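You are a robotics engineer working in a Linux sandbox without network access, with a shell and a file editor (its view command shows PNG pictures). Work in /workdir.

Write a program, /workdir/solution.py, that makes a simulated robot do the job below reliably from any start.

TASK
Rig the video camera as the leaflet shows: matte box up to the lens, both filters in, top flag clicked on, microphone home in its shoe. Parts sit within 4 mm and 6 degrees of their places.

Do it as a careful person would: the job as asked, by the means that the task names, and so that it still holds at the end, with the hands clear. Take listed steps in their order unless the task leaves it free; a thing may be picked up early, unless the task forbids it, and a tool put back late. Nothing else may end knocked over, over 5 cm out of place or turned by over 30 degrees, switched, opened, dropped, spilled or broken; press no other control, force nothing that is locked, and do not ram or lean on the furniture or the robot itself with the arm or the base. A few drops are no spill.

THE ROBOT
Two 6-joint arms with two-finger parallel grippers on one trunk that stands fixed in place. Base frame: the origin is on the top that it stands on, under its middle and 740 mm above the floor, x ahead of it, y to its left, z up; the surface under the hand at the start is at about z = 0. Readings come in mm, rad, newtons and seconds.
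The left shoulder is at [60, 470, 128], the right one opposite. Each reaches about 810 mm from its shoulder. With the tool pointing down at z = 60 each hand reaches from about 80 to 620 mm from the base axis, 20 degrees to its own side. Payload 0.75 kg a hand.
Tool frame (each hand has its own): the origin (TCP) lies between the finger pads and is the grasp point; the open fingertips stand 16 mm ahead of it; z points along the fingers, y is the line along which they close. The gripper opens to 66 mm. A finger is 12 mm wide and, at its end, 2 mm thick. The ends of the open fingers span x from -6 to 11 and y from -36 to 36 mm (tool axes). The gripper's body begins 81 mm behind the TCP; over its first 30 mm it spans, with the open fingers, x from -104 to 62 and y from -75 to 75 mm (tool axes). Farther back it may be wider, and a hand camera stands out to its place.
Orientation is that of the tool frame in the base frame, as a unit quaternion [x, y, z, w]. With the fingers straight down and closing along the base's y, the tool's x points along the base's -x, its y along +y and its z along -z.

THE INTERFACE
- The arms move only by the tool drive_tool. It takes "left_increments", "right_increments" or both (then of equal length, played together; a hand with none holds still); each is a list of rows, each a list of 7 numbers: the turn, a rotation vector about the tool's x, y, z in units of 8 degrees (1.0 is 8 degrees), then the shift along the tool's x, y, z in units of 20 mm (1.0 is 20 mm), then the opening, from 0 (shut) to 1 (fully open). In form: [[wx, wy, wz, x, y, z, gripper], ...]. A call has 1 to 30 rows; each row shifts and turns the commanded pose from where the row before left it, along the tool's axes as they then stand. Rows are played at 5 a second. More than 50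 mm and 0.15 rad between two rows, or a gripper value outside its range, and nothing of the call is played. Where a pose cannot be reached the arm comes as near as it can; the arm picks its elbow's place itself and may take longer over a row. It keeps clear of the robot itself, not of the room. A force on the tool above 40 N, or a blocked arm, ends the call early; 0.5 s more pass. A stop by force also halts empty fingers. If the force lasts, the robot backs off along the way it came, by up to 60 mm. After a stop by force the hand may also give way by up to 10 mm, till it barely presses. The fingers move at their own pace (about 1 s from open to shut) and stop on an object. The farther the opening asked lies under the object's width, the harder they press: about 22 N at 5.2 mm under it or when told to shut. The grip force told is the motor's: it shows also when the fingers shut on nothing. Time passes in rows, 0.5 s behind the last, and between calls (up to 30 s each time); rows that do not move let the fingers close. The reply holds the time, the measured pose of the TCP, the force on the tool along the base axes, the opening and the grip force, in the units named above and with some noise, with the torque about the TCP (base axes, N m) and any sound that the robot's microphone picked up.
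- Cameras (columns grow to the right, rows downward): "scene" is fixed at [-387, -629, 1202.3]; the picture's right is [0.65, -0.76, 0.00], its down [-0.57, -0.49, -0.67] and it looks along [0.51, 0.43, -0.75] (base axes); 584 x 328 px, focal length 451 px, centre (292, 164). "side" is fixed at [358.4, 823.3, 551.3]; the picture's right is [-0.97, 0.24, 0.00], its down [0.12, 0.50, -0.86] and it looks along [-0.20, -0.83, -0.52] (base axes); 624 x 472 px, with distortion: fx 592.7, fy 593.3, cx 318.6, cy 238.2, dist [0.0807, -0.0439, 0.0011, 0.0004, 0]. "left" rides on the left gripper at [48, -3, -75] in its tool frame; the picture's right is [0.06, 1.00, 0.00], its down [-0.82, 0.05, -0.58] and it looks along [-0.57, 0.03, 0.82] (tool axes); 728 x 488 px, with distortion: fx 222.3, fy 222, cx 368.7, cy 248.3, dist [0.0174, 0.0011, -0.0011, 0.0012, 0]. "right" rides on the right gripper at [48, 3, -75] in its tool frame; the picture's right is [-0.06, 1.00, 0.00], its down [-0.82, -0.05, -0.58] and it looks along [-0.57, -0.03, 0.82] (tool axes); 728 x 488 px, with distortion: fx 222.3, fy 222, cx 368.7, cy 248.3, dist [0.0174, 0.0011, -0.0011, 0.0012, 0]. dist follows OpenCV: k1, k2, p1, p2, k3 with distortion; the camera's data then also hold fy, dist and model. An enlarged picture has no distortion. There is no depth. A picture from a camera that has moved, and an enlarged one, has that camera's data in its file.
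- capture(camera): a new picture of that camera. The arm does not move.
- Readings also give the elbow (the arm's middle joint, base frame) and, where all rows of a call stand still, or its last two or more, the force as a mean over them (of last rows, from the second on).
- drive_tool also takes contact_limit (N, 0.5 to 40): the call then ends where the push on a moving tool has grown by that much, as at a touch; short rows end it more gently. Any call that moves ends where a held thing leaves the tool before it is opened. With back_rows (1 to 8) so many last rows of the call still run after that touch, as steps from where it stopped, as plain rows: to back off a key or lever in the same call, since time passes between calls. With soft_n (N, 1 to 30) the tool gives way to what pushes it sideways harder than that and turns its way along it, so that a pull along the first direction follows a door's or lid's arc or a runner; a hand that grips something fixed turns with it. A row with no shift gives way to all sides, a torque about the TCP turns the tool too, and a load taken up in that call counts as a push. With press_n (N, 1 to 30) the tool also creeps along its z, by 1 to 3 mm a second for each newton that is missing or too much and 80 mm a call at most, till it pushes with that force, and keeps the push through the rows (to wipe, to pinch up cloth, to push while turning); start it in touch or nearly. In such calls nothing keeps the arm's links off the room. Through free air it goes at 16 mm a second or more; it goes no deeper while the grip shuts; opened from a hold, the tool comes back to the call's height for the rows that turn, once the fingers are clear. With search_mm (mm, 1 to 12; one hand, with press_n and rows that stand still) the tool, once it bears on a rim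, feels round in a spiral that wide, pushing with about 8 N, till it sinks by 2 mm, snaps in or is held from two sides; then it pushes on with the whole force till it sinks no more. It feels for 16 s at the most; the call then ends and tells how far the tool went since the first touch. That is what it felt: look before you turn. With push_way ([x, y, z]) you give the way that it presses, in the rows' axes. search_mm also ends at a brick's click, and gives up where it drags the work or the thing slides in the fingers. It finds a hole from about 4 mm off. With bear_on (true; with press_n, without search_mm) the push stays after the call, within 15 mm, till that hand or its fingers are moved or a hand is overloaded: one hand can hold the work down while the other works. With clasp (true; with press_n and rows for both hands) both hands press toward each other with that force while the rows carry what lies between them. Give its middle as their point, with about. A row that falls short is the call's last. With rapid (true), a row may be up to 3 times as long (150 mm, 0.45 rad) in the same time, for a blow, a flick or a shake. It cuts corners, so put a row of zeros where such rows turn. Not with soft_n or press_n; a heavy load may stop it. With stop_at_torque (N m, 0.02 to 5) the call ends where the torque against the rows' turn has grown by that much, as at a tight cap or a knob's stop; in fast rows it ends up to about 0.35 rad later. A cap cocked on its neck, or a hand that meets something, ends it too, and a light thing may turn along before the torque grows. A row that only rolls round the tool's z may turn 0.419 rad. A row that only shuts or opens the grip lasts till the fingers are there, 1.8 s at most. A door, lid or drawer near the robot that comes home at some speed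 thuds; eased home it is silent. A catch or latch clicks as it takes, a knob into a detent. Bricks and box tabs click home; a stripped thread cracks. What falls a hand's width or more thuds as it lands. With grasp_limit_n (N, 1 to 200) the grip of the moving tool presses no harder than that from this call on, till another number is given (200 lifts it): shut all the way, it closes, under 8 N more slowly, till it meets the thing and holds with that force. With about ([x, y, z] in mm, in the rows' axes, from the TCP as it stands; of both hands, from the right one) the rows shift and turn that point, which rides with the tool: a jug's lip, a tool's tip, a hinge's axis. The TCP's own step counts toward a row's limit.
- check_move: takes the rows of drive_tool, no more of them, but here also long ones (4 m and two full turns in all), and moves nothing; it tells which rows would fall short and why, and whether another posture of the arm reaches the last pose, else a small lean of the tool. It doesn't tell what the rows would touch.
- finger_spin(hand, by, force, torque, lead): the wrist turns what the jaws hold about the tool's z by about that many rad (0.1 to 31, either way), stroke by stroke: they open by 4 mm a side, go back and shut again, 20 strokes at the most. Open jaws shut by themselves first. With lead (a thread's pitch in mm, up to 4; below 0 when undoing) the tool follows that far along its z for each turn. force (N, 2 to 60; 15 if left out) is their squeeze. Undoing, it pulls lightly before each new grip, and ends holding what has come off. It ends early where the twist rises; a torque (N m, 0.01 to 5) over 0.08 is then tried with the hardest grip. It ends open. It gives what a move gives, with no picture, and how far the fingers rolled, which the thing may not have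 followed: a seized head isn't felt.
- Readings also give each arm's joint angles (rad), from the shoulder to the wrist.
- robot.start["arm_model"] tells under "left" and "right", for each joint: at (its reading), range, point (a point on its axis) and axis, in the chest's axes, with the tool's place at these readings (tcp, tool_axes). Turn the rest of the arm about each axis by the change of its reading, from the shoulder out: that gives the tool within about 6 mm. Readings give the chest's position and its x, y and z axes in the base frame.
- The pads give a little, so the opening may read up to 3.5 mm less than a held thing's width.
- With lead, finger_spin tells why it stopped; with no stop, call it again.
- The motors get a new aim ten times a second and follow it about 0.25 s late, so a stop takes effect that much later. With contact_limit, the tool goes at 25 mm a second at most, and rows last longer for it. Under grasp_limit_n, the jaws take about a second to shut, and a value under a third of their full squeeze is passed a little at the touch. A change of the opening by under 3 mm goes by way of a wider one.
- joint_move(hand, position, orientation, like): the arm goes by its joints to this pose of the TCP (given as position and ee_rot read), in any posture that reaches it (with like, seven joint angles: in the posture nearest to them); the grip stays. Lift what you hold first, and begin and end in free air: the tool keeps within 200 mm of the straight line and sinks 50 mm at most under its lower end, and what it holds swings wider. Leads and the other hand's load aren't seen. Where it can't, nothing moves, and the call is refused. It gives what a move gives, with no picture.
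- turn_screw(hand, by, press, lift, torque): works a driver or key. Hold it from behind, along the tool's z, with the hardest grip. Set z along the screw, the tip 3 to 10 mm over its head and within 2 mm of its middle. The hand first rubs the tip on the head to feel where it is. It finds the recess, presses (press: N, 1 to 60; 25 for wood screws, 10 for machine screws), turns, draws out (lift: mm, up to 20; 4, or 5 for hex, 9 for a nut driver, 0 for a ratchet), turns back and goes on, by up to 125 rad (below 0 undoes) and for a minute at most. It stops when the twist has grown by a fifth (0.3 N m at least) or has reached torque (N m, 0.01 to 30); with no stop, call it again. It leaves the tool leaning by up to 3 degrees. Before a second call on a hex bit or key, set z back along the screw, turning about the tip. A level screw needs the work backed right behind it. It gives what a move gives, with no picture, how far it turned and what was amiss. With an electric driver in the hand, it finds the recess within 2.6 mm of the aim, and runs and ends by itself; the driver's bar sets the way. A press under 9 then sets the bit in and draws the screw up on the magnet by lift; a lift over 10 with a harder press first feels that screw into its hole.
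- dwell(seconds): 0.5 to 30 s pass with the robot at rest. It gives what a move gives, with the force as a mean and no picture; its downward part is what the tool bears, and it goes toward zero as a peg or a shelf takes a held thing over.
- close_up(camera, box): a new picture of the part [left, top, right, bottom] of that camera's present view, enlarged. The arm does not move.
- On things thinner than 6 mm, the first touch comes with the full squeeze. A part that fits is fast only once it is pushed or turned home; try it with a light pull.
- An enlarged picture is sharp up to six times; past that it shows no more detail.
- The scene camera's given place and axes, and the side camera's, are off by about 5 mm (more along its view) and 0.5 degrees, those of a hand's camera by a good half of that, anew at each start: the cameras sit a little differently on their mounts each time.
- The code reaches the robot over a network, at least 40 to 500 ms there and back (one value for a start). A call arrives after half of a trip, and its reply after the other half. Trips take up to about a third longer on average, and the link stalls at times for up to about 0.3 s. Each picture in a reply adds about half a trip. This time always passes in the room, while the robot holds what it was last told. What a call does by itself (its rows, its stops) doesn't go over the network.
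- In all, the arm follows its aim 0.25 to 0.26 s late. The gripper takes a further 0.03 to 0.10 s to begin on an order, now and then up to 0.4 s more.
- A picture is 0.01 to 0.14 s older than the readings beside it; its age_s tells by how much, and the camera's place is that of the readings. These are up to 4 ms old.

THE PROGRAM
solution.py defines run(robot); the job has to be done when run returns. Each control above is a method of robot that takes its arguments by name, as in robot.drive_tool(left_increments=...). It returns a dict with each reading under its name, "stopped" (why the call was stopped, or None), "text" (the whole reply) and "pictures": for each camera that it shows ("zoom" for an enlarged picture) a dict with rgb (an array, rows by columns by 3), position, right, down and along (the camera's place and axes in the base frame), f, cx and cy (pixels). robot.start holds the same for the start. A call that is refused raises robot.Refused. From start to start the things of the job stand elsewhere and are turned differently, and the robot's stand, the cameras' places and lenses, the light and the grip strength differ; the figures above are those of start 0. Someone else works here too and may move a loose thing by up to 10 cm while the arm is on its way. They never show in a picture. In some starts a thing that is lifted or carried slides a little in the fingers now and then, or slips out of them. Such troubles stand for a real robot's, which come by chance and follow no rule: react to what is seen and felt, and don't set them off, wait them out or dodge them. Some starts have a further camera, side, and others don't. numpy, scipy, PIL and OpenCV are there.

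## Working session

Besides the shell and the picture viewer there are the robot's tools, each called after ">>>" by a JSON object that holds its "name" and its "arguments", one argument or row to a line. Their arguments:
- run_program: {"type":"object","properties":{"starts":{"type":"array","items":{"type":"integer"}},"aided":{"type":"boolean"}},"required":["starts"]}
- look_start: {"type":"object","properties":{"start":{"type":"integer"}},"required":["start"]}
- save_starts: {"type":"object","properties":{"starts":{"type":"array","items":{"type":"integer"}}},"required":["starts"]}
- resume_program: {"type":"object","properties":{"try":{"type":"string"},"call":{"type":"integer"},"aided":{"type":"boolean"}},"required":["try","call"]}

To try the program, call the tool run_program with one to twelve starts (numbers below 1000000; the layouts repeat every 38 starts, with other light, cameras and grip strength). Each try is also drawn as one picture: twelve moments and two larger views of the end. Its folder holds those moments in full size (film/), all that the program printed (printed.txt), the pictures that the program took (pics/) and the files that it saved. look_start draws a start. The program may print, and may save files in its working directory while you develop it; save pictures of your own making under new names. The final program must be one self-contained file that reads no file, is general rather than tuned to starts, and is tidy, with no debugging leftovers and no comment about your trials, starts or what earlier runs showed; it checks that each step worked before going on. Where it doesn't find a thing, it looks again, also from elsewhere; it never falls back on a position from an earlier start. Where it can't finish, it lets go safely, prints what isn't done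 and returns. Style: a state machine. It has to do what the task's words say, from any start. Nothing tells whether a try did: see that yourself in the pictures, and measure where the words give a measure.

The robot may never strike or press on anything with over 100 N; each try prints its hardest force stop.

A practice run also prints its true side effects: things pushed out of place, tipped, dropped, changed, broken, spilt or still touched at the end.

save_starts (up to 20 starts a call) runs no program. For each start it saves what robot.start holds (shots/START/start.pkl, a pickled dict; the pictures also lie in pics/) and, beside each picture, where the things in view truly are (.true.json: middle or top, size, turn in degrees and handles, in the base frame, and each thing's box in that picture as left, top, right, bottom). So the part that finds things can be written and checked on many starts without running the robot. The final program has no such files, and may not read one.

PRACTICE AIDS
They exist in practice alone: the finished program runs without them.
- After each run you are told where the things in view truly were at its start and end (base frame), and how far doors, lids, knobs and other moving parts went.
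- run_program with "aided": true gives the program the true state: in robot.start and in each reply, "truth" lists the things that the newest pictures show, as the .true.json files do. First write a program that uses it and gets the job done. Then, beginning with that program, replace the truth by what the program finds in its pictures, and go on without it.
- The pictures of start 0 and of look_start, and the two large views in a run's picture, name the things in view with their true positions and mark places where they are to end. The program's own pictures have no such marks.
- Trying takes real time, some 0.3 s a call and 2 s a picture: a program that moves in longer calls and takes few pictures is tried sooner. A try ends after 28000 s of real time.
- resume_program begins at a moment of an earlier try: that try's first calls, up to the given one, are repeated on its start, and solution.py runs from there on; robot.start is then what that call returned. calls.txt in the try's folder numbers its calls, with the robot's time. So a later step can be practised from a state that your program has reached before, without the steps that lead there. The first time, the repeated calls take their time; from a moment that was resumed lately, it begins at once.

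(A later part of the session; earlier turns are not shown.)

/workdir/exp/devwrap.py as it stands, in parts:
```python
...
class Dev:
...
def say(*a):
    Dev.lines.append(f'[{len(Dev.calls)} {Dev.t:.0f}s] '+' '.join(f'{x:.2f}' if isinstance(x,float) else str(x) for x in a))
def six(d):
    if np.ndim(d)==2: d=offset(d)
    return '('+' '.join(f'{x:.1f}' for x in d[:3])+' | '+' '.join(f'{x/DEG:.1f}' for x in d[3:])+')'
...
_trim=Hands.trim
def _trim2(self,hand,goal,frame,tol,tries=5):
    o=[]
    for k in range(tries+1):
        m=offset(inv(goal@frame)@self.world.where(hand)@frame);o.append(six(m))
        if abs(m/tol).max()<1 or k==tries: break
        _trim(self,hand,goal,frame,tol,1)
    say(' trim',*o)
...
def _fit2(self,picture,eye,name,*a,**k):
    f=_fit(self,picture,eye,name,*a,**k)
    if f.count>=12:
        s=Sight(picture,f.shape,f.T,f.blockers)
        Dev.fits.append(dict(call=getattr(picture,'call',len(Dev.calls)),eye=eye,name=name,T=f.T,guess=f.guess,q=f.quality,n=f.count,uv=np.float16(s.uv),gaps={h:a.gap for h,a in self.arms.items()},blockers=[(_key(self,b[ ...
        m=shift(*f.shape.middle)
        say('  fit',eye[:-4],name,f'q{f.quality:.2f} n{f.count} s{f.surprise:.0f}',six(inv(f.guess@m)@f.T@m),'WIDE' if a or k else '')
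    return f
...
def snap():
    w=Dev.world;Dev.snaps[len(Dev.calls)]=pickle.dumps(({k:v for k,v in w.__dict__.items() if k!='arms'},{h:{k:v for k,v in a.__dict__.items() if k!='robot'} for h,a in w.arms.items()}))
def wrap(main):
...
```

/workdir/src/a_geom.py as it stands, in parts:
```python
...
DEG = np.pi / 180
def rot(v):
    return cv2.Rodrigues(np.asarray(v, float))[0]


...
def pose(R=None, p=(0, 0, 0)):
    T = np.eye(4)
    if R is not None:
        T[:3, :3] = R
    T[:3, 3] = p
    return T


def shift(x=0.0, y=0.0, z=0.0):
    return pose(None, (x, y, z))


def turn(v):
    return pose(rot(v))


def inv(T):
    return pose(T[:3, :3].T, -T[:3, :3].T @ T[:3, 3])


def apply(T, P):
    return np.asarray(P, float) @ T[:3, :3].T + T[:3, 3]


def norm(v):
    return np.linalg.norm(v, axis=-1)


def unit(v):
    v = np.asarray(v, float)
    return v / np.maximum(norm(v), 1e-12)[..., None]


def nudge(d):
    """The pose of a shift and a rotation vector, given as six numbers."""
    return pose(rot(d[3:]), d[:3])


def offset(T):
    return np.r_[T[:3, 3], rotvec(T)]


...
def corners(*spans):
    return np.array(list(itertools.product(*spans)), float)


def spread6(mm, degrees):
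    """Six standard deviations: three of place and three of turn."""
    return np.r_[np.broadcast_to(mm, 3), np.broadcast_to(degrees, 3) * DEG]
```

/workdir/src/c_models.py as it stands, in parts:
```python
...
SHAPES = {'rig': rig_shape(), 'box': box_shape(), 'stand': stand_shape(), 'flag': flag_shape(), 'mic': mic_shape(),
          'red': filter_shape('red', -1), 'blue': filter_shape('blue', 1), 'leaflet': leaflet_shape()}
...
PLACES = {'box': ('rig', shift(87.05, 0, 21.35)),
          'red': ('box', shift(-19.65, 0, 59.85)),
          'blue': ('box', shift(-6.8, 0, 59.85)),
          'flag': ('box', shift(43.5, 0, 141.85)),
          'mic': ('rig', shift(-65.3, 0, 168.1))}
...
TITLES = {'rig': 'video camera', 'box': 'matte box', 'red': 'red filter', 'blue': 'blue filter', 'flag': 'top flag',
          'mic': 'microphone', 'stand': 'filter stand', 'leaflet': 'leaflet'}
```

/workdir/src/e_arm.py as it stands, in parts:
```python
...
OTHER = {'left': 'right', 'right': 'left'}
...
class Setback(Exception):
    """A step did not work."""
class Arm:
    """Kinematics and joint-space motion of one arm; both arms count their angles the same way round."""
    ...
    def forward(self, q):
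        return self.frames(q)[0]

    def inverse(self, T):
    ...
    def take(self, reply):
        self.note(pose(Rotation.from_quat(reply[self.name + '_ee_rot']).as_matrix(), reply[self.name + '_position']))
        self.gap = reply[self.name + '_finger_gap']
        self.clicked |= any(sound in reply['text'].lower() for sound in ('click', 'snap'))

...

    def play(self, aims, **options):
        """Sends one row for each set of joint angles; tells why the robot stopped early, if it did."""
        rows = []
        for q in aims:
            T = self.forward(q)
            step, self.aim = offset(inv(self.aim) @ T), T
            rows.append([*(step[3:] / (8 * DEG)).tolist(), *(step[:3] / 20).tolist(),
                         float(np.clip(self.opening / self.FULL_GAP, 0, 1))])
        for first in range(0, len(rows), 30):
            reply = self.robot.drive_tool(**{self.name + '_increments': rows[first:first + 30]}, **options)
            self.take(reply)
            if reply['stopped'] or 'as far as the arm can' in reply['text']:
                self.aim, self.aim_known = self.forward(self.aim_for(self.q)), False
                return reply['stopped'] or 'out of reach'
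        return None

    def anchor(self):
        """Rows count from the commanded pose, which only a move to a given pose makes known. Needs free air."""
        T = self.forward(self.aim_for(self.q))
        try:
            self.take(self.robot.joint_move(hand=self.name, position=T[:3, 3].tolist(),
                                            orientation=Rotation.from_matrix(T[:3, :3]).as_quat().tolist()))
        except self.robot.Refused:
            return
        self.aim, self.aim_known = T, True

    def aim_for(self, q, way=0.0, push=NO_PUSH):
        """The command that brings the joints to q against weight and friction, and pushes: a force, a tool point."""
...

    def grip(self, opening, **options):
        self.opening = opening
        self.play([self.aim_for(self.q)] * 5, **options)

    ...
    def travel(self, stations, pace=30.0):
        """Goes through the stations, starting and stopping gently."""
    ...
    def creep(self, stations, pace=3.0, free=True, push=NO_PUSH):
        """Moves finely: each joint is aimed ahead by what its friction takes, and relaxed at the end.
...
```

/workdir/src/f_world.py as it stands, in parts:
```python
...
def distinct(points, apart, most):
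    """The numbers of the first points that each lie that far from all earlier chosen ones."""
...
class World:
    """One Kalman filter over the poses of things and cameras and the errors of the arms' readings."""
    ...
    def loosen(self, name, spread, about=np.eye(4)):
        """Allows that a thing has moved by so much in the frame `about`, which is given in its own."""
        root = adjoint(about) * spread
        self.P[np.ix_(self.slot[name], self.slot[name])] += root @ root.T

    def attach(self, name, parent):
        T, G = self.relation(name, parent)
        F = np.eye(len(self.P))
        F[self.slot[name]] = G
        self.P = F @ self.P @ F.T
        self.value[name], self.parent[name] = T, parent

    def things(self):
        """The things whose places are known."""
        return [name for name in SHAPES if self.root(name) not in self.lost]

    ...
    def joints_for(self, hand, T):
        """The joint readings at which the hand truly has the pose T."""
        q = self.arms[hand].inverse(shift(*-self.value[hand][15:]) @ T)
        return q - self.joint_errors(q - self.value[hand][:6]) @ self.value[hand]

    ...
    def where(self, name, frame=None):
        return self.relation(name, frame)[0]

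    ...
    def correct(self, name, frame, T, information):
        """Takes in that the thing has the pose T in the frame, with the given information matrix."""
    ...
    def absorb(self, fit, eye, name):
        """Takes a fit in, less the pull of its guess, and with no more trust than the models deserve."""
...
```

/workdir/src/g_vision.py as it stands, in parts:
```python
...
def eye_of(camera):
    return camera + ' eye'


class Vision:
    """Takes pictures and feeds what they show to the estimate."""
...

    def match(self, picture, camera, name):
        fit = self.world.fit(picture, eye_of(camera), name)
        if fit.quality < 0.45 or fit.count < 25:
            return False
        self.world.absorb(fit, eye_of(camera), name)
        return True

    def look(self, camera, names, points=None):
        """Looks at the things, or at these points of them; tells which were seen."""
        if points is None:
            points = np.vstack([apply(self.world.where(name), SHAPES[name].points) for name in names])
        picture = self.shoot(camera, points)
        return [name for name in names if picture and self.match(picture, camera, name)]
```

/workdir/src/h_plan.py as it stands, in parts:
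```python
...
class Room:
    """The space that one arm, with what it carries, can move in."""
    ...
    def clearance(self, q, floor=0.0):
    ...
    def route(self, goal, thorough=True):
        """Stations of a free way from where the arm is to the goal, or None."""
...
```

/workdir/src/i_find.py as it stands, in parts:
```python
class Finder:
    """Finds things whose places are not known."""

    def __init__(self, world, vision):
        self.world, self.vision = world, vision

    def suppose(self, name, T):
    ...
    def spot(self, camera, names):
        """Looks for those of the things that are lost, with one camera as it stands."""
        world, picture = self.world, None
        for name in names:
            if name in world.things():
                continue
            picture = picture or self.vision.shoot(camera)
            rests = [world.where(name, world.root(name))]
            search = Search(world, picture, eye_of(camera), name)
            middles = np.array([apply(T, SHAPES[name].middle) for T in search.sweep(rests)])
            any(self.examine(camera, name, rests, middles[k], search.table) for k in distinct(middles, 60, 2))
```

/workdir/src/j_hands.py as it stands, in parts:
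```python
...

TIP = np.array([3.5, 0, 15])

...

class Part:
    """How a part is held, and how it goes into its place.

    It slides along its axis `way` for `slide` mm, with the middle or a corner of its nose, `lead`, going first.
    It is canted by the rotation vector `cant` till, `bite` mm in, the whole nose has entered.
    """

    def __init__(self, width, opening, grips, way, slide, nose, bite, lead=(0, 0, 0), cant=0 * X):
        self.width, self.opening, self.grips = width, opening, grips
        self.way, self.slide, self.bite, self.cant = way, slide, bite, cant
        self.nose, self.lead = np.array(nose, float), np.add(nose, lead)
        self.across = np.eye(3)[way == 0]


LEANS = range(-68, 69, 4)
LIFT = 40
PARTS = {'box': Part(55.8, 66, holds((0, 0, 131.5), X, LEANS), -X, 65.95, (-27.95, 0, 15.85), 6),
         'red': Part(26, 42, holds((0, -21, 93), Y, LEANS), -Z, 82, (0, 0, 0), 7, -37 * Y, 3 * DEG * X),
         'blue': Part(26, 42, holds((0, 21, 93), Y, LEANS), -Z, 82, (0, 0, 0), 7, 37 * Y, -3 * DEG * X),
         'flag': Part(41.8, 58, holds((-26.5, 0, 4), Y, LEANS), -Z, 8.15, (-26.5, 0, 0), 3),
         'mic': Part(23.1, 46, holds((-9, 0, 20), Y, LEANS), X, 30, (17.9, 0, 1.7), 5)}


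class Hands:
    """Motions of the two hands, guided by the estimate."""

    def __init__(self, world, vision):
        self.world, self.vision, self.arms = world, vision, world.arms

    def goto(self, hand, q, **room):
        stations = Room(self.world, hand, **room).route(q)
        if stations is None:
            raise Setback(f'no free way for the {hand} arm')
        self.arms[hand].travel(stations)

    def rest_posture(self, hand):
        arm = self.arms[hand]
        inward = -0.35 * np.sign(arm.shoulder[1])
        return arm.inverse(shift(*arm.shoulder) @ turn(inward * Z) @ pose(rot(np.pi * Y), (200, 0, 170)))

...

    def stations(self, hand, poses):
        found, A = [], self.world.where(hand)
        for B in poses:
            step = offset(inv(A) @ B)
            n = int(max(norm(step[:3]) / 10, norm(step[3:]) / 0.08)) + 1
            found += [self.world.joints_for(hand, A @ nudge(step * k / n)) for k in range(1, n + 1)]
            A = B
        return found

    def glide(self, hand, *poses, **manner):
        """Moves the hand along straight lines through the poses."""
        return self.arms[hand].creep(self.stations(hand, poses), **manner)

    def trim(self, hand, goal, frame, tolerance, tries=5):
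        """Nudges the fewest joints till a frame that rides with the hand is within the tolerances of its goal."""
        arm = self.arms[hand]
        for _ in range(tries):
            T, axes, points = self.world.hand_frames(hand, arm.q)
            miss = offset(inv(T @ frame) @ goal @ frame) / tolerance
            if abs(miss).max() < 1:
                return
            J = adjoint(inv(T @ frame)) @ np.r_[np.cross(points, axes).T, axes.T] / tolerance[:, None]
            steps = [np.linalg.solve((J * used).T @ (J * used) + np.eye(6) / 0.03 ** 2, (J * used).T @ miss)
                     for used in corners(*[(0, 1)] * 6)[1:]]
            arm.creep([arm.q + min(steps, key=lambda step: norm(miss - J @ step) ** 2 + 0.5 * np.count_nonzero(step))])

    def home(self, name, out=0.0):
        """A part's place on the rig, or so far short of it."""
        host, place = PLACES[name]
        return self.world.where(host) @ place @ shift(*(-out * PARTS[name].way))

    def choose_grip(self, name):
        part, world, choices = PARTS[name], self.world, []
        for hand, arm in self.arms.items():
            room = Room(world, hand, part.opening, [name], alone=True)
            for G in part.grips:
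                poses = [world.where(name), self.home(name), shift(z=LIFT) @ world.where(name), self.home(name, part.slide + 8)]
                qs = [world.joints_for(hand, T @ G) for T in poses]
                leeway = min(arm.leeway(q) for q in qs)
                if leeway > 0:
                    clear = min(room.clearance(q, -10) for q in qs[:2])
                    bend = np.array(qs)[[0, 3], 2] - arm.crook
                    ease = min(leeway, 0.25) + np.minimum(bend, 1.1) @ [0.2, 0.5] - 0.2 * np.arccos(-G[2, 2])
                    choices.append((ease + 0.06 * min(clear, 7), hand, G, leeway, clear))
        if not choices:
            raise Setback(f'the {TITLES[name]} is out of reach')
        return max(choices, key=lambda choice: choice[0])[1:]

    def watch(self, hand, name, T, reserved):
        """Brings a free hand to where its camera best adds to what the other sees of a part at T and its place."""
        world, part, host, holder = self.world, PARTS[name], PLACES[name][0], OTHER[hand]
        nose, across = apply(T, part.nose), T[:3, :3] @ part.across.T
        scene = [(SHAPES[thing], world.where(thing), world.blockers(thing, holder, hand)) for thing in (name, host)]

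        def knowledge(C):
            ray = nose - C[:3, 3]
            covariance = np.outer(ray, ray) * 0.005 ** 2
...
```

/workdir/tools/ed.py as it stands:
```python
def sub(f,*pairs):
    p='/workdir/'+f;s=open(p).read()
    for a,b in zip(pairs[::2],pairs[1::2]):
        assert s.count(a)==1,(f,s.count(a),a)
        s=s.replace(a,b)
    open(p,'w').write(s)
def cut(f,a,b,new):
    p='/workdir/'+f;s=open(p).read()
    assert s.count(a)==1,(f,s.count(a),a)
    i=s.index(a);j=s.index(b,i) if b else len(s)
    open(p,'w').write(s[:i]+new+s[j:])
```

View /workdir/view/a.png

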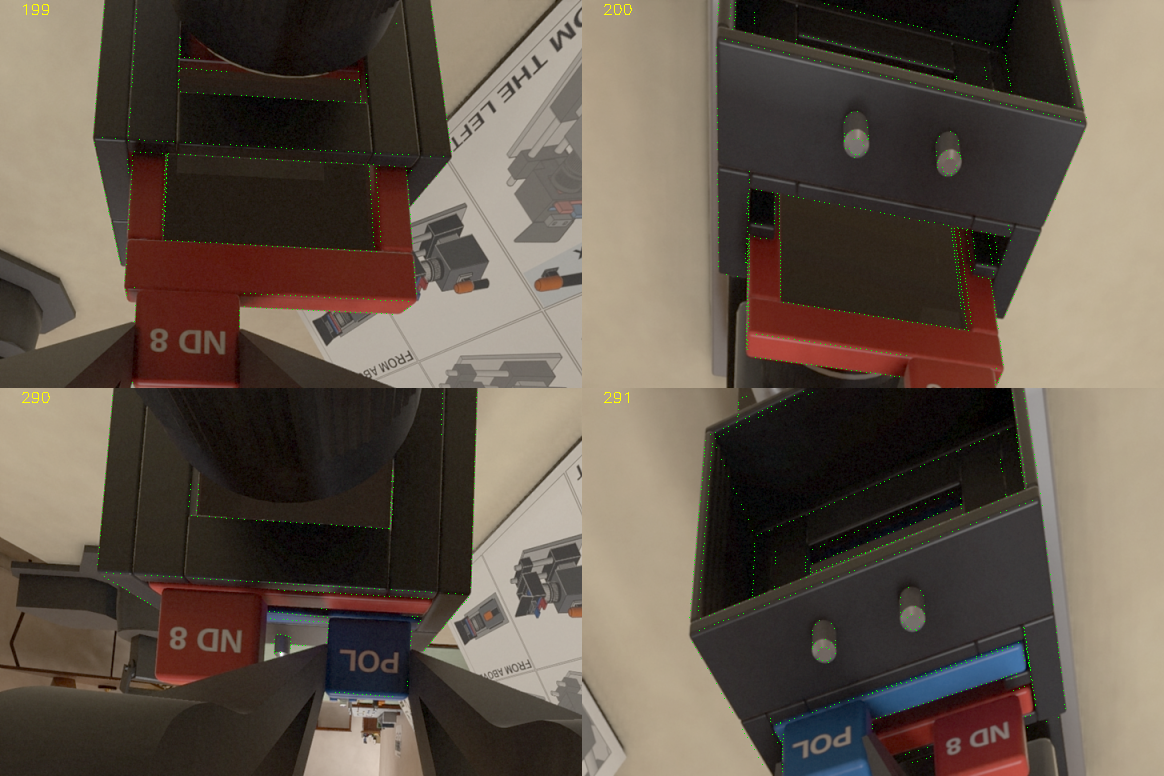

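```bash
cd /workdir; PYTHONPATH=tools python3 - <<'E'
from ed import *
sub('src/c_models.py',"shift(-19.65, 0, 59.85)","shift(-19.65, 0, 60.85)","shift(-6.8, 0, 59.85)","shift(-6.8, 0, 60.85)")
cut('src/e_arm.py',"    def play(","    def anchor(",'''    def play(self, aims):
        """Sends a row for each set of joint angles; tells why the robot stopped early, if it did."""
        rows = []
        for q in aims:
            T = self.forward(q)
            step, self.aim = offset(inv(self.aim) @ T), T
            n = int(max(norm(step[:3]) / 48, norm(step[3:]) / 0.145)) + 1
            for k in range(n):
                part = offset(inv(nudge(step * k / n)) @ nudge(step * (k + 1) / n))
                rows.append(np.r_[part[3:] / (8 * DEG), part[:3] / 20, np.clip(self.opening / self.FULL_GAP, 0, 1)].tolist())
        known, self.aim_known = self.aim_known, False
        for first in range(0, len(rows), 30):
            reply = self.robot.drive_tool(**{self.name + '_increments': rows[first:first + 30]})
            self.take(reply)
            if reply['stopped'] or 'as far as the arm can' in reply['text']:
                self.aim = self.forward(self.aim_for(self.q))
                return reply['stopped'] or 'out of reach'
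        self.aim_known = known
        return None

''')
sub('src/e_arm.py',"def grip(self, opening, **options):","def grip(self, opening):","* 5, **options)","* 5)")
cut('src/g_vision.py',"    def match(","    def look(",'''    def match(self, picture, camera, name):
        """Corrects a thing's pose by the picture, if it shows the thing about where it should be."""
        world, eye = self.world, eye_of(camera)
        fit = world.fit(picture, eye, name)
        if fit.count > 80 and (fit.quality < 0.65 or fit.surprise > 20) and name in SHAPES:
            wider = world.fit(picture, eye, name, extra=spread6(5, 5))
            if wider.count > 80 and wider.quality > max(0.62, fit.quality + 0.08 * (fit.surprise < 20) - 0.01):
                world.unsettle(name)
                fit = wider
        if fit.quality < 0.55 or fit.count < 25:
            return False
        world.absorb(fit, eye, name)
        return True

''')
sub('src/f_world.py','''    def attach(self, name, parent):''','''    def unsettle(self, name, mm=5.0, degrees=5.0):
        """Allows that a thing has shifted where it is, and what it stands on has shifted on the table."""
        root = self.root(name)
        if root in SHAPES:
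            self.loosen(root, spread6((mm, mm, 0), (0, 0, degrees)), pose(self.value[root][:3, :3].T, SHAPES[root].middle))
        if root != name:
            self.loosen(name, spread6(mm, degrees), shift(*SHAPES[name].middle))

    def attach(self, name, parent):''')
cut('src/j_hands.py','TIP = np','class Part:','''PAD = np.array([3.5, 0, 12])


def holds(point, closing):
    """Tool poses with the pads at `point`, leaning from the vertical about the line along which they close."""
    frames = [rot(lean * DEG * closing) @ np.c_[np.cross(Z, side * closing), side * closing, -Z]
              for lean in range(-68, 69, 4) for side in (1, -1)]
    return [pose(R, point - R @ PAD) for R in frames]


def backed(T, mm):
    """A tool pose drawn back and up by so much."""
    return shift(*(mm * unit(Z - T[:3, 2]))) @ T


''')
cut('src/j_hands.py','LEANS = ','class Hands:','''LIFT = 40
PARTS = {'box': Part(55.8, 66, holds((0, 0, 134.5), X), -X, 65.95, (-27.95, 0, 15.85), 6),
         'red': Part(26, 42, holds((0, -21, 96.5), Y), -Z, 81, (0, 0, 0), 7, -37 * Y, 3 * DEG * X),
         'blue': Part(26, 42, holds((0, 21, 96.5), Y), -Z, 81, (0, 0, 0), 7, 37 * Y, -3 * DEG * X),
         'flag': Part(41.8, 58, holds((-26.5, 0, 7.5), Y), -Z, 8.15, (-26.5, 0, 0), 3),
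         'mic': Part(23.1, 46, holds((-9, 0, 23), Y), X, 30, (17.9, 0, 1.7), 5)}


''')
cut('src/j_hands.py','    def rest_posture(','    def stations(','''    def lookout(self, hand, bearing=20, radius=200):
        """A high posture that looks down on the table, turned inward by the bearing; by default that of rest."""
        arm = self.arms[hand]
        inward = -bearing * DEG * np.sign(arm.shoulder[1])
        return arm.inverse(shift(*arm.shoulder) @ turn(inward * Z) @ pose(rot(np.pi * Y), (radius, 0, 130 + 0.2 * radius)))

    def park(self, hand):
        if abs(self.arms[hand].q - self.lookout(hand)).max() > 0.05:
            self.goto(hand, self.lookout(hand))

''')
sub('src/j_hands.py',"def trim(self, hand, goal, frame, tolerance, tries=5):","def trim(self, hand, goal, frame, tolerance, tries=5, free=True):",
"""            arm.creep([arm.q + min(steps, key=lambda step: norm(miss - J @ step) ** 2 + 0.5 * np.count_nonzero(step))])
""","""            best = min(steps, key=lambda step: norm(miss - J @ step) ** 2 + 0.5 * np.count_nonzero(step))
            arm.creep([arm.q + best], free=free)
""")
cut('src/j_hands.py','    def choose_grip(','    def watch(','''    def miss(self, name):
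        """How far a part's middle is from its place, in the axes of that place: a shift and a turn."""
        middle = shift(*SHAPES[name].middle)
        return offset(inv(self.home(name) @ middle) @ self.world.where(name) @ middle)

    def choose_grip(self, name):
        """The hand, and its pose on the part, that has most room and is least stretched from here to the part's place."""
        part, world, choices = PARTS[name], self.world, []
        poses = [world.where(name), self.home(name), shift(z=LIFT) @ world.where(name), self.home(name, part.slide + 8)]
        for hand, arm in self.arms.items():
            rooms = [Room(world, hand, gap, [name], alone=True) for gap in (part.opening, part.width + 6)]
            for G in part.grips:
                qs = np.array([world.joints_for(hand, T @ G) for T in poses])
                leeway = min(arm.leeway(q) for q in qs)
                clear = min(room.clearance(q, -3) for room, q in zip(rooms, qs)) if leeway > 0 else -np.inf
                ease = min(leeway, 0.25) + np.minimum(qs[:, 2] - arm.crook, 1.1) @ [0.2, 0, 0, 0.5] - 0.2 * np.arccos(-G[2, 2])
                if clear > -4:
                    choices.append((ease + 0.06 * min(clear, 7), hand, G))
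        if not choices:
            raise Setback(f'the {TITLES[name]} is out of reach')
        return max(choices, key=lambda choice: choice[0])[1:]

''')
sub('src/i_find.py','''    def __init__(self, world, vision):
        self.world, self.vision = world, vision
''','''    LOOKOUTS = ((20, 200), (65, 200), (-20, 200), (45, 360), (0, 340), (80, 320))

    def __init__(self, hands):
        self.hands, self.world, self.vision = hands, hands.world, hands.vision
''',"distinct(middles, 60, 2))\n",'''distinct(middles, 60, 2))

    def find(self, names, hands=tuple(OTHER)):
        """Looks for lost things with the fixed cameras, then with these hands' cameras from one place after another."""
        for camera in self.vision.fixed:
            self.spot(camera, names)
        for lookout, hand in itertools.product(self.LOOKOUTS, hands):
            if set(names) <= set(self.world.things()):
                break
            stations = Room(self.world, hand).route(self.hands.lookout(hand, *lookout))
            if stations is not None and Room(self.world, hand).clearance(stations[-1]) > 20:
                self.world.arms[hand].travel(stations)
                self.spot(hand, names)
        return set(names) <= set(self.world.things())
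''')
sub('exp/devwrap.py',"def _trim2(self,hand,goal,frame,tol,tries=5):","def _trim2(self,hand,goal,frame,tol,tries=5,free=True):","_trim(self,hand,goal,frame,tol,1)","_trim(self,hand,goal,frame,tol,1,free)",
"    if f.count>=12:\n","    if f.count>=12 and 'within' not in k:\n")
E
git -C /workdir status >/dev/null 2>&1 || true
mv src/i_find.py src/k_find.py
cat > src/l_fit.py <<'E'
# ----------------------------------------------------------------- fitting

class Fitting:
    """One part in one hand, on its way into its place."""

    def __init__(self, hands, name, hand, grip):
        self.hands, self.world, self.vision = hands, hands.world, hands.vision
        self.name, self.hand, self.grip = name, hand, grip
        self.part, self.host, self.arm = PARTS[name], PLACES[name][0], hands.arms[hand]
        self.balks, self.stuck, self.aside = 0, False, np.zeros(2)

    def held(self):
        return self.arm.opening == 0 and -5 < self.arm.gap - self.part.width < 4

    def lead(self):
        """Where the leading point is, counted from its place."""
        return apply(inv(self.hands.home(self.name)) @ self.world.where(self.name), self.part.lead) - self.part.lead

    def depth(self):
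        """How far the part has gone in."""
        return self.part.slide + self.lead() @ self.part.way

    def engaged(self):
        return self.depth() > 1.5 and norm(self.part.across @ self.lead()) < 3.5 + 0.05 * self.depth()

    def box_gap(self):
        """How far the box that takes this part stands from the lens."""
        return self.hands.miss('box')[0] if self.host == 'box' else 0.0

    def goal(self, depth, aside=(0, 0)):
        """The hand's pose for the part to be so far in. A part that is in the box draws the box toward the lens."""
        part, place = self.part, self.hands.home(self.name)
        if self.host == 'box' and self.engaged():
            draw = np.clip(self.box_gap() + 0.3, 0, 0.5 + 4 * self.depth() / part.slide)
            place = place @ shift(-draw)
            if self.depth() > part.bite:
                place = self.hands.home('box', max(self.box_gap() - draw, -0.5)) @ PLACES[self.name][1]
        cant = part.cant * np.clip(2 - depth / (part.bite + 3), 0, 1)
        lead = part.lead + (depth - part.slide) * part.way + aside @ part.across
        return place @ shift(*lead) @ turn(cant) @ shift(*-part.lead) @ self.world.where(self.hand, self.name)

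    def move(self, *poses, pace=2.0, force=np.zeros(3)):
        """Glides through the poses and pushes with the force, given in the part's axes, at its leading point."""
        push = self.hands.home(self.name)[:3, :3] @ force, apply(self.world.where(self.name, self.hand), self.part.lead)
        stopped = self.hands.glide(self.hand, *poses, pace=pace, free=False, push=push)
        if stopped or not self.held():
            raise Setback(stopped or f'the {TITLES[self.name]} is no longer in the hand')

    def look(self, camera):
        """Looks at the nose and its opening, or at the whole part once the nose is in; tells what was seen."""
        shape, own = SHAPES[self.name], camera == self.hand
        if self.depth() > self.part.bite or (own and self.name == 'box'):
            spans = np.c_[shape.low - 20, shape.high + 20]
        else:
            spans = self.part.nose[:, None] + np.outer([28, shape.high[1] + 24, 28], [-1, 1])
        names = [self.name, self.host][::1 if own else -1] + ['rig'] * (self.host == 'box')
        return self.vision.look(camera, names, apply(self.world.where(self.name), corners(*spans)))

    def inspect(self):
        """Measures the part against what takes it, allowing that all of them have given a little."""
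        world, seen = self.world, []
        world.loosen(self.name, spread6(0.3, (0.5, 1.2, 0.5)), self.grip @ shift(*PAD))
        world.unsettle('rig', 0.2, 0.1)
        if self.host == 'box':
            world.loosen('box', spread6((1.0, 0.1, 0.1), (0.1, 0.4, 0.3)), shift(-8, 0, 16))
        for camera in (self.hand, OTHER[self.hand], *self.vision.fixed):
            seen += self.look(camera)
            if min(seen.count(self.name), seen.count(self.host)) > 1:
                break
        for name in (self.name, self.host):
            if name not in seen:
                raise Setback(f'the {TITLES[name]} is not where it should be')
        if self.engaged() and self.depth() > 25:
            guided = pose(None, world.where(self.name, self.host)[:3, 3])
            world.correct(self.name, self.host, guided, np.diag([0, 0, 0, 1, 1, 1]) * self.depth() ** 2)

    def line_up(self, depth):
        self.move(self.goal(depth, self.aside))
        self.inspect()
        lead = self.world.where(self.name, self.hand) @ shift(*self.part.lead)
        tolerance = spread6(0.4 + 1.5 * abs(self.part.way), 0.6)
        self.hands.trim(self.hand, self.goal(depth, self.aside), lead, tolerance, 5 if depth < 0 else 2, depth < -2)

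    def probe(self, depth):
        """Goes on to that depth and pushes lightly while circling."""
        self.move(self.goal(depth, self.aside), pace=1.2)
        swing, force = min(0.7 + 0.3 * self.balks, 1.8), min(1.5 + 0.25 * self.balks, 3.0)
        circles = [self.goal(depth, self.aside + swing * np.sin(a / 4) * np.array([np.cos(a), np.sin(a)]))
                   for a in np.linspace(0, 4 * np.pi, 11)]
        self.move(*circles, pace=0.8, force=force * self.part.way)

    def advance(self):
        """One step further in: by feel at the opening or where the part sticks, else in a longer stride."""
        part, before = self.part, max(self.depth(), 0)
        if before < part.bite or self.stuck:
            stride = 1.5
            self.probe(before + stride)
        else:
            stride = min(before + 4, 18, part.slide - before)
            self.move(self.goal(before + stride))
        self.inspect()
        self.stuck = self.depth() - before < max(1, 0.4 * stride) or not (self.engaged() or self.depth() < 1.5)
        if self.stuck and self.depth() < part.slide - 3:
            self.balks += 1
            self.aside = np.array([np.cos(2.4 * self.balks), np.sin(2.4 * self.balks)]) * (self.balks > 3)
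            self.line_up(self.depth() - 2 if self.engaged() else -3.5)

    def press(self, force):
        """Pushes the part home, and eases off again."""
        self.move(self.goal(self.part.slide + 1), pace=1, force=force * self.part.way)
        self.move(self.goal(self.part.slide), pace=1)
        self.inspect()

    def withdraw(self):
        """Draws the part back out of its opening."""
        for depth in np.arange(self.depth() - 8, -18, -10):
            self.move(self.goal(depth))


E
rm src/k_fit.py
cat > src/m_job.py <<'E'
# --------------------------------------------------------------------- job

class Job:
    """The state machine: each state does one step, checks it, and returns the next state or raises a Setback."""

    def __init__(self, robot):
        self.robot = robot
        self.arms = {hand: Arm(robot, hand) for hand in OTHER}
        self.world = World(self.arms)
        self.vision = Vision(robot, self.world)
        self.hands = Hands(self.world, self.vision)
        self.finder = Finder(self.hands)
        self.name = self.work = self.origin = None
        self.flag_fast = self.reviewed = False
        self.attempts, self.setbacks = dict.fromkeys(PARTS, 0), 0

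    def run(self):
        state = self.survey
        while state:
            try:
                state = state()
            except (Setback, self.robot.Refused) as setback:
                print(f'{state.__name__}: {setback}')
                self.setbacks += 1
                state = self.report if state == self.give_up else self.recover if self.setbacks < 16 else self.give_up

    def mounted(self, name):
        return name in self.world.things() and self.world.parent[name] == PLACES[name][0]

    def seated(self, name, mm=2.2):
        miss = self.hands.miss(name)
        return self.mounted(name) and norm(miss[:3]) < mm and norm(miss[3:]) < 5 * DEG and (name != 'flag' or self.flag_fast)

    def holding(self):
        return self.work is not None and self.world.parent[self.work.name] == self.work.hand

    def lose(self, name):
        self.world.lost.add(self.world.root(name))

    def eye_part(self):
        """Has the working hand's camera confirm the part where it lies."""
        parent = self.world.parent[self.name]
        return self.name in self.vision.look(self.work.hand, [parent, self.name] if parent in SHAPES else [self.name])

    def eye_load(self):
        """Measures how the part sits in the hand."""
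        work = self.work
        self.world.loosen(self.name, spread6(1.5, 3), work.grip @ shift(*PAD))
        if not work.held() or not any(self.vision.look(camera, [self.name]) for camera in (work.hand, *self.vision.fixed)):
            raise Setback(f'the {TITLES[self.name]} is not held as it should be')

    def let_go(self, parent):
        """Opens the hand on a part that rests on `parent`, and draws back from it."""
        work = self.work
        work.arm.grip(min(work.part.opening, work.part.width + (6 if work.name == 'blue' else 10)))
        self.world.attach(work.name, parent)
        self.world.loosen(work.name, spread6(1.5, 1.5), shift(*SHAPES[work.name].middle))
        self.hands.glide(work.hand, backed(self.world.where(work.hand), 45), pace=6, free=False)
        work.arm.opening = Arm.FULL_GAP

    # States

    def survey(self):
        for hand in self.arms:
            self.hands.park(hand)
        self.finder.find(('leaflet', 'rig', 'red', 'blue', 'box', 'mic', 'flag'))
        if 'rig' in self.world.lost:
            raise Setback('the video camera was not found')
        for hand in self.arms:
            self.hands.park(hand)
            self.vision.look(hand, ['rig'])
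            self.vision.look(hand, [name for name in self.world.things() if name != 'leaflet'])
        return self.choose

    def choose(self):
        """Picks the first part, in the leaflet's order, that is not in its place."""
        self.name = next((name for name in PARTS if not self.seated(name, 2.2 if self.attempts[name] < 3 else 3.5)), None)
        if self.name is None:
            return self.report if self.reviewed else self.review
        self.attempts[self.name] += 1
        if self.attempts[self.name] > 7:
            return self.give_up
        if self.name == 'box' and self.mounted('flag'):
            self.name = 'flag'
        self.reviewed = False
        if not self.finder.find(['rig', self.name]):
            raise Setback(f'the {TITLES[self.name]} or the video camera was not found')
        return self.approach

    def approach(self):
        self.work = work = Fitting(self.hands, self.name, *self.hands.choose_grip(self.name))
        self.hands.park(OTHER[work.hand])
        work.arm.opening = work.part.opening
        self.hands.goto(work.hand, self.world.joints_for(work.hand, backed(self.world.where(self.name) @ work.grip, 60)))
        for height, pace in ((22, 7), (0, 3), (0, 0)):
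            if not self.eye_part():
                return self.relocate
            target = backed(self.world.where(self.name) @ work.grip, height)
            if pace:
                self.hands.glide(work.hand, target, pace=pace)
        self.hands.trim(work.hand, target, np.eye(4), spread6((1.2, 0.8, 1.2), 0.7))
        return self.grasp

    def relocate(self):
        """The part is not where it was: backs off and looks for it afresh."""
        hand = self.work.hand
        self.hands.glide(hand, backed(self.world.where(self.name) @ self.work.grip, 70), pace=7)
        self.lose(self.name)
        self.finder.spot(hand, [self.name])
        for camera in self.vision.fixed:
            self.finder.spot(camera, [self.name])
        return self.choose

    def grasp(self):
        work, world, mounted = self.work, self.world, self.mounted(self.name)
        work.arm.grip(0)
        self.origin = world.parent[self.name], world.value[self.name]
        world.attach(self.name, work.hand)
        self.eye_load()
        return self.observe if mounted else self.lift

    def lift(self):
        work = self.work
        work.move(shift(z=LIFT) @ self.world.where(work.hand), pace=3)
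        self.eye_load()
        return self.carry

    def carry(self):
        work, free = self.work, OTHER[self.work.hand]
        if not any(self.vision.look(camera, ['rig']) for camera in (free, *self.vision.fixed, work.hand)):
            self.lose('rig')
        if not self.finder.find(['rig'], [free]):
            raise Setback('the video camera was not found')
        self.hands.park(free)
        above = 12 * (self.name == 'mic')
        self.hands.goto(work.hand, self.world.joints_for(work.hand, shift(z=above) @ work.goal(-14)))
        self.eye_load()
        work.look(work.hand)
        return self.observe

    def observe(self):
        work = self.work
        reserved = [self.world.joints_for(work.hand, work.goal(work.part.slide))]
        self.hands.watch(OTHER[work.hand], self.name, self.hands.home(self.name, work.part.slide + 4), reserved)
        work.inspect()
        if not work.engaged():
            work.line_up(-3.5)
        return self.insert

    def insert(self):
        work = self.work
        if work.engaged() and work.depth() > work.part.slide - 3:
            return self.seat
        if work.balks > 14:
            raise Setback(f'the {TITLES[self.name]} does not go in')
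        work.advance()
        return self.insert

    def seat(self):
        work = self.work
        for attempt in range(7):
            waiting = self.name == 'flag' and not self.flag_fast
            work.press(2 + attempt * (2.0 if waiting else 0.3))
            self.flag_fast |= self.name == 'flag' and work.arm.clicked
            if work.depth() > work.part.slide - 1.2 and work.box_gap() < 1.2 and (self.flag_fast or not waiting):
                break
        return self.release

    def release(self):
        self.let_go(self.work.host)
        self.work.inspect()
        return self.choose

    def review(self):
        """Looks the finished rig over once more, and takes the hands away."""
        for name in PARTS:
            self.world.loosen(name, spread6(0.1 + 2 * abs(PARTS[name].way), 0.2))
        for camera in (*self.arms, *self.vision.fixed):
            self.vision.look(camera, ['rig', *PARTS])
        for hand in self.arms:
            self.hands.park(hand)
        self.reviewed = True
        return self.choose

    def recover(self):
        """After a setback: goes on with a part that is still held, else starts afresh."""
        work = self.work
        if self.holding() and work.held():
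            if work.engaged():
                work.withdraw()
            self.work = Fitting(self.hands, work.name, work.hand, work.grip)
            return self.carry
        if self.holding():
            self.let_go(None)
            self.lose(work.name)
        return self.survey

    def give_up(self):
        """Sets down what is held, where it has entered or where it came from, and takes the hands away."""
        work = self.work
        if self.holding():
            parent, place = (work.host, None) if work.engaged() else self.origin
            if work.held() and place is not None:
                target = self.world.where(parent) @ place @ self.world.where(work.hand, work.name)
                self.hands.goto(work.hand, self.world.joints_for(work.hand, shift(z=LIFT) @ target))
                work.move(target)
            self.let_go(parent)
        for hand in self.arms:
            self.hands.park(hand)
        return self.report

    def report(self):
        undone = [TITLES[name] for name in PARTS if not self.seated(name, 4)]
        print('Not in place: ' + ', '.join(undone) if undone else 'The video camera is rigged.')


def run(robot):
    Job(robot).run()
E
sed -i "s/        work.arm.grip(0)\n//" src/m_job.py
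PYTHONPATH=tools python3 - <<'E'
from ed import *
sub('src/m_job.py',"        work.arm.grip(0)\n","        work.arm.grip(0)\n        work.arm.clicked = False\n")
E
cat > exp/job.py <<'E'
def err(F):
    n=shift(*F.part.lead);return 'd%.1f '%F.depth()+six(inv(F.hands.home(F.name)@n)@F.world.where(F.name)@n)+(' box '+six(F.hands.miss('box')) if F.host=='box' else '')
_ins=Fitting.inspect
def _ins2(F):
    _ins(F);say(' err',err(F),'grip',six(inv(F.grip)@F.world.where(F.hand,F.name)) if F.world.parent[F.name]==F.hand else '','b%d'%F.balks)
Fitting.inspect=_ins2
def _state(n):
    f=getattr(Job,n)
    def g(s):
        if n!='insert': snap()
        say('STATE',n,s.name,*((s.work.hand,'gap',s.work.arm.gap,six(inv(s.work.grip)@s.world.where(s.work.hand,s.work.name))) if s.holding() and n!='insert' else ()))
        try: r=f(s)
        except (Setback,s.robot.Refused) as e: say('SETBACK',e);raise
        if n=='release': Dev.out.append('%s b%d %.1f'%(s.name,s.work.balks,s.hands.miss('box')[0]))
        if n=='relocate': Dev.out.append('RELOC')
        if n=='report': print(*Dev.out,sep='; ')
        return r
    g.__name__=n;setattr(Job,n,g)
Dev.out=[]
_names=list(Job.__dict__)
for _n in _names[_names.index('survey'):]:
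    if not _n.startswith('_'): _state(_n)
run=wrap(run)
E
cat > tools/bd.sh <<'E'
#!/bin/bash
/workdir/tools/build.sh exp/devwrap.py exp/job.py
E
chmod +x tools/bd.sh; tools/bd.sh
```

```text
1820 solution.py
```

>>> {"name": "run_program", "arguments": {
  "starts": [30,2],
  "aided": true
}}

```text
start 30: the program ran to its end; ended at 956 s after 546 calls; force stops 0; side effects: none; picture: runs/016_start30/film.png
truly, at the start (base frame, mm): matte box middle [336.0, -70.0, 75.0], turned -32.0 degrees; red filter middle [392.0, 138.0, 61.0], turned -111.0 degrees; blue filter middle [409.0, 183.0, 61.0], turned -111.0 degrees; orange microphone middle [193.0, 181.0, 22.0], turned 45.0 degrees; top flag middle [263.0, -352.0, 8.0], turned -132.0 degrees; video camera middle [218.0, -30.0, 88.0], turned -90.0 degrees; filter stand middle [400.0, 161.0, 15.0], turned -111.0 degrees; leaflet middle [504.0, -217.0, 133.0], turned -89.0 degrees
truly, at the end (base frame, mm): matte box middle [218.0, -117.0, 97.0], turned -90.0 degrees; red filter middle [218.0, -98.0, 136.0], turned -90.0 degrees; blue filter middle [218.0, -110.0, 136.0], turned -90.0 degrees; orange microphone middle [193.0, 181.0, 22.0], turned 45.0 degrees; top flag middle [263.0, -446.0, 8.0], turned -132.0 degrees; leaflet middle [504.0, -217.0, 133.0], turned -89.0 degrees; filter stand middle [399.0, 160.0, 15.0], turned -112.0 degrees; video camera middle [218.0, -30.0, 88.0], turned -90.0 degrees
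lift: stopped in row 21 (right hand): the held thing left the tool; the commanded pose is now the measured one
carry: the right arm was stopped on its way (stopped in row 23 (right hand): the held thing left the tool; the commanded pose is now the measured one)
choose: the top flag or the video camera was not found
choose: the top flag or the video camera was not found
choose: the top flag or the video camera was not found
choose: the top flag or the video camera was not found
choose: the top flag or the video camera was not found
Not in place: top flag, microphone
box b0 0.1; red b0 -0.7; blue b0 0.2; RELOC; RELOC

start 2: the program ran to its end; ended at 262 s after 142 calls; force stops 0; side effects: none; picture: runs/016_start2/film.png
truly, at the start (base frame, mm): matte box middle [232.0, -311.0, 75.0], turned 30.0 degrees; red filter middle [272.0, 165.0, 61.0], turned -92.0 degrees; blue filter middle [274.0, 213.0, 61.0], turned -92.0 degrees; orange microphone middle [49.0, 246.0, 22.0], turned 4.0 degrees; top flag middle [286.0, -511.0, 8.0], turned 142.0 degrees; video camera middle [218.0, -80.0, 88.0], turned -90.0 degrees; leaflet middle [481.0, -229.0, 133.0], turned -89.0 degrees; filter stand middle [273.0, 189.0, 15.0], turned -92.0 degrees
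truly, at the end (base frame, mm): matte box middle [218.0, -167.0, 97.0], turned -90.0 degrees; red filter middle [266.0, 167.0, 65.0], turned -92.0 degrees; blue filter middle [274.0, 212.0, 61.0], turned -92.0 degrees; orange microphone middle [49.0, 246.0, 22.0], turned 4.0 degrees; top flag middle [286.0, -511.0, 8.0], turned 142.0 degrees; leaflet middle [481.0, -229.0, 133.0], turned -89.0 degrees; filter stand middle [273.0, 188.0, 15.0], turned -92.0 degrees; video camera middle [218.0, -80.0, 88.0], turned -90.0 degrees
lift: stopped in row 20 (right hand): the held thing left the tool; the commanded pose is now the measured one
choose: the red filter or the video camera was not found
n '%.0f/%.0f'%(norm(apply(A,m)-apply(T,m)),norm(rotvec(inv(A)@T))/DEG)
                                                         ~~~~~~^^^^^^^^^^
  File "solution.py", line 22, in rotvec
    return Rotation.from_matrix(R[:3, :3]).as_rotvec()
           ~~~~~~~~~~~~~~~~~~~~^^^^^^^^^^^
  File "scipy/spatial/transform/_rotation.pyx", line 1143, in scipy.spatial.transform._rotation.Rotation.from_matrix
ValueError: Non-positive determinant (left-handed or null coordinate frame) in rotation matrix 0: [[-1.43e+13  1.25e+13 -9.80e+11]
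 [ 1.38e+14 -1.20e+14  9.44e+12]
 [ 7.15e+12 -6.23e+12  4.89e+11]].
```

```bash
cd /workdir; grep -n "STATE\|SETBACK\|REPLY" runs/016_start30/log.txt | grep -v "insert\|choose\|recover\|survey" | cut -c1-150 | head -60; n=$(grep -n "STATE approach red" runs/016_start2/log.txt | cut -d: -f1); sed -n "$n,$((n+24))p" runs/016_start2/log.txt | cut -c1-250
```

```text
22:[20 10s] STATE approach box
27:[26 42s] STATE grasp box
29:[28 45s] STATE lift box right gap 55.60 (1.0 -0.0 -0.4 | -0.3 -0.0 -0.2)
30:[29 50s] REPLY stopped in row 21 (right hand): the held thing left the tool; the commanded pose is now the measured one ['stopped in row 21 (right 
31:[29 50s] SETBACK stopped in row 21 (right hand): the held thing left the tool; the commanded pose is now the measured one
43:[39 62s] STATE approach box
48:[47 82s] STATE grasp box
50:[49 84s] STATE lift box right gap 55.60 (-1.1 0.1 -0.3 | 0.3 -0.3 -0.1)
52:[51 89s] STATE carry box right gap 55.60 (-1.1 0.1 -0.2 | 0.3 -0.3 -0.2)
54:[53 96s] REPLY stopped in row 23 (right hand): the held thing left the tool; the commanded pose is now the measured one ['stopped in row 23 (right 
55:[53 96s] SETBACK the right arm was stopped on its way (stopped in row 23 (right hand): the held thing left the tool; the commanded pose is now the 
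68:[63 106s] STATE approach box
73:[69 124s] STATE grasp box
75:[71 126s] STATE lift box right gap 55.30 (0.4 0.1 0.6 | 0.4 0.1 -0.1)
77:[73 131s] STATE carry box right gap 55.30 (0.4 0.0 0.7 | 0.4 0.1 -0.1)
82:[77 134s] STATE observe box right gap 55.30 (0.5 -0.0 0.6 | 0.4 0.0 -0.1)
131:[106 186s] STATE seat box right gap 55.30 (0.6 -0.2 0.0 | 0.4 0.2 -0.3)
138:[110 190s] STATE release box right gap 55.30 (0.6 -0.1 0.0 | 0.5 0.2 -0.3)
145:[114 196s] STATE approach red
153:[123 218s] STATE grasp red
155:[125 219s] STATE lift red left gap 24.80 (1.2 -0.0 -0.8 | -0.2 0.6 -0.0)
157:[127 225s] STATE carry red left gap 24.80 (1.3 0.1 -1.0 | -0.3 0.2 -0.1)
162:[131 232s] STATE observe red left gap 24.80 (-1.2 -0.0 -3.2 | 0.4 1.1 0.3)
228:[157 279s] STATE seat red left gap 24.80 (-2.3 0.1 -3.5 | 1.0 7.1 0.1)
237:[161 284s] STATE release red left gap 24.80 (-2.6 0.2 -3.3 | 0.8 8.0 -0.1)
247:[165 291s] STATE approach blue
255:[175 316s] STATE grasp blue
257:[177 318s] STATE lift blue right gap 24.80 (-0.3 0.1 -0.2 | 0.6 0.6 0.0)
259:[179 323s] STATE carry blue right gap 24.80 (-0.3 0.0 -0.0 | 0.3 0.4 -0.1)
263:[183 330s] STATE observe blue right gap 24.80 (-0.4 -0.1 0.1 | 0.2 0.5 -0.1)
338:[218 389s] STATE seat blue right gap 24.80 (-0.0 0.1 0.1 | 0.5 0.1 0.2)
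346:[222 394s] STATE release blue right gap 24.80 (-0.5 0.5 -0.4 | 0.5 -0.2 -1.1)
355:[226 400s] STATE approach flag
358:[229 412s] STATE relocate flag
365:[238 414s] STATE approach flag
368:[240 423s] STATE relocate flag
371:[272 476s] SETBACK the top flag or the video camera was not found
383:[332 580s] SETBACK the top flag or the video camera was not found
396:[392 686s] SETBACK the top flag or the video camera was not found
409:[452 791s] SETBACK the top flag or the video camera was not found
422:[512 896s] SETBACK the top flag or the video camera was not found
435:[546 956s] STATE give_up flag
436:[546 956s] STATE report flagbash: 98
126: arithmetic syntax error in expression (error token is "126")
```

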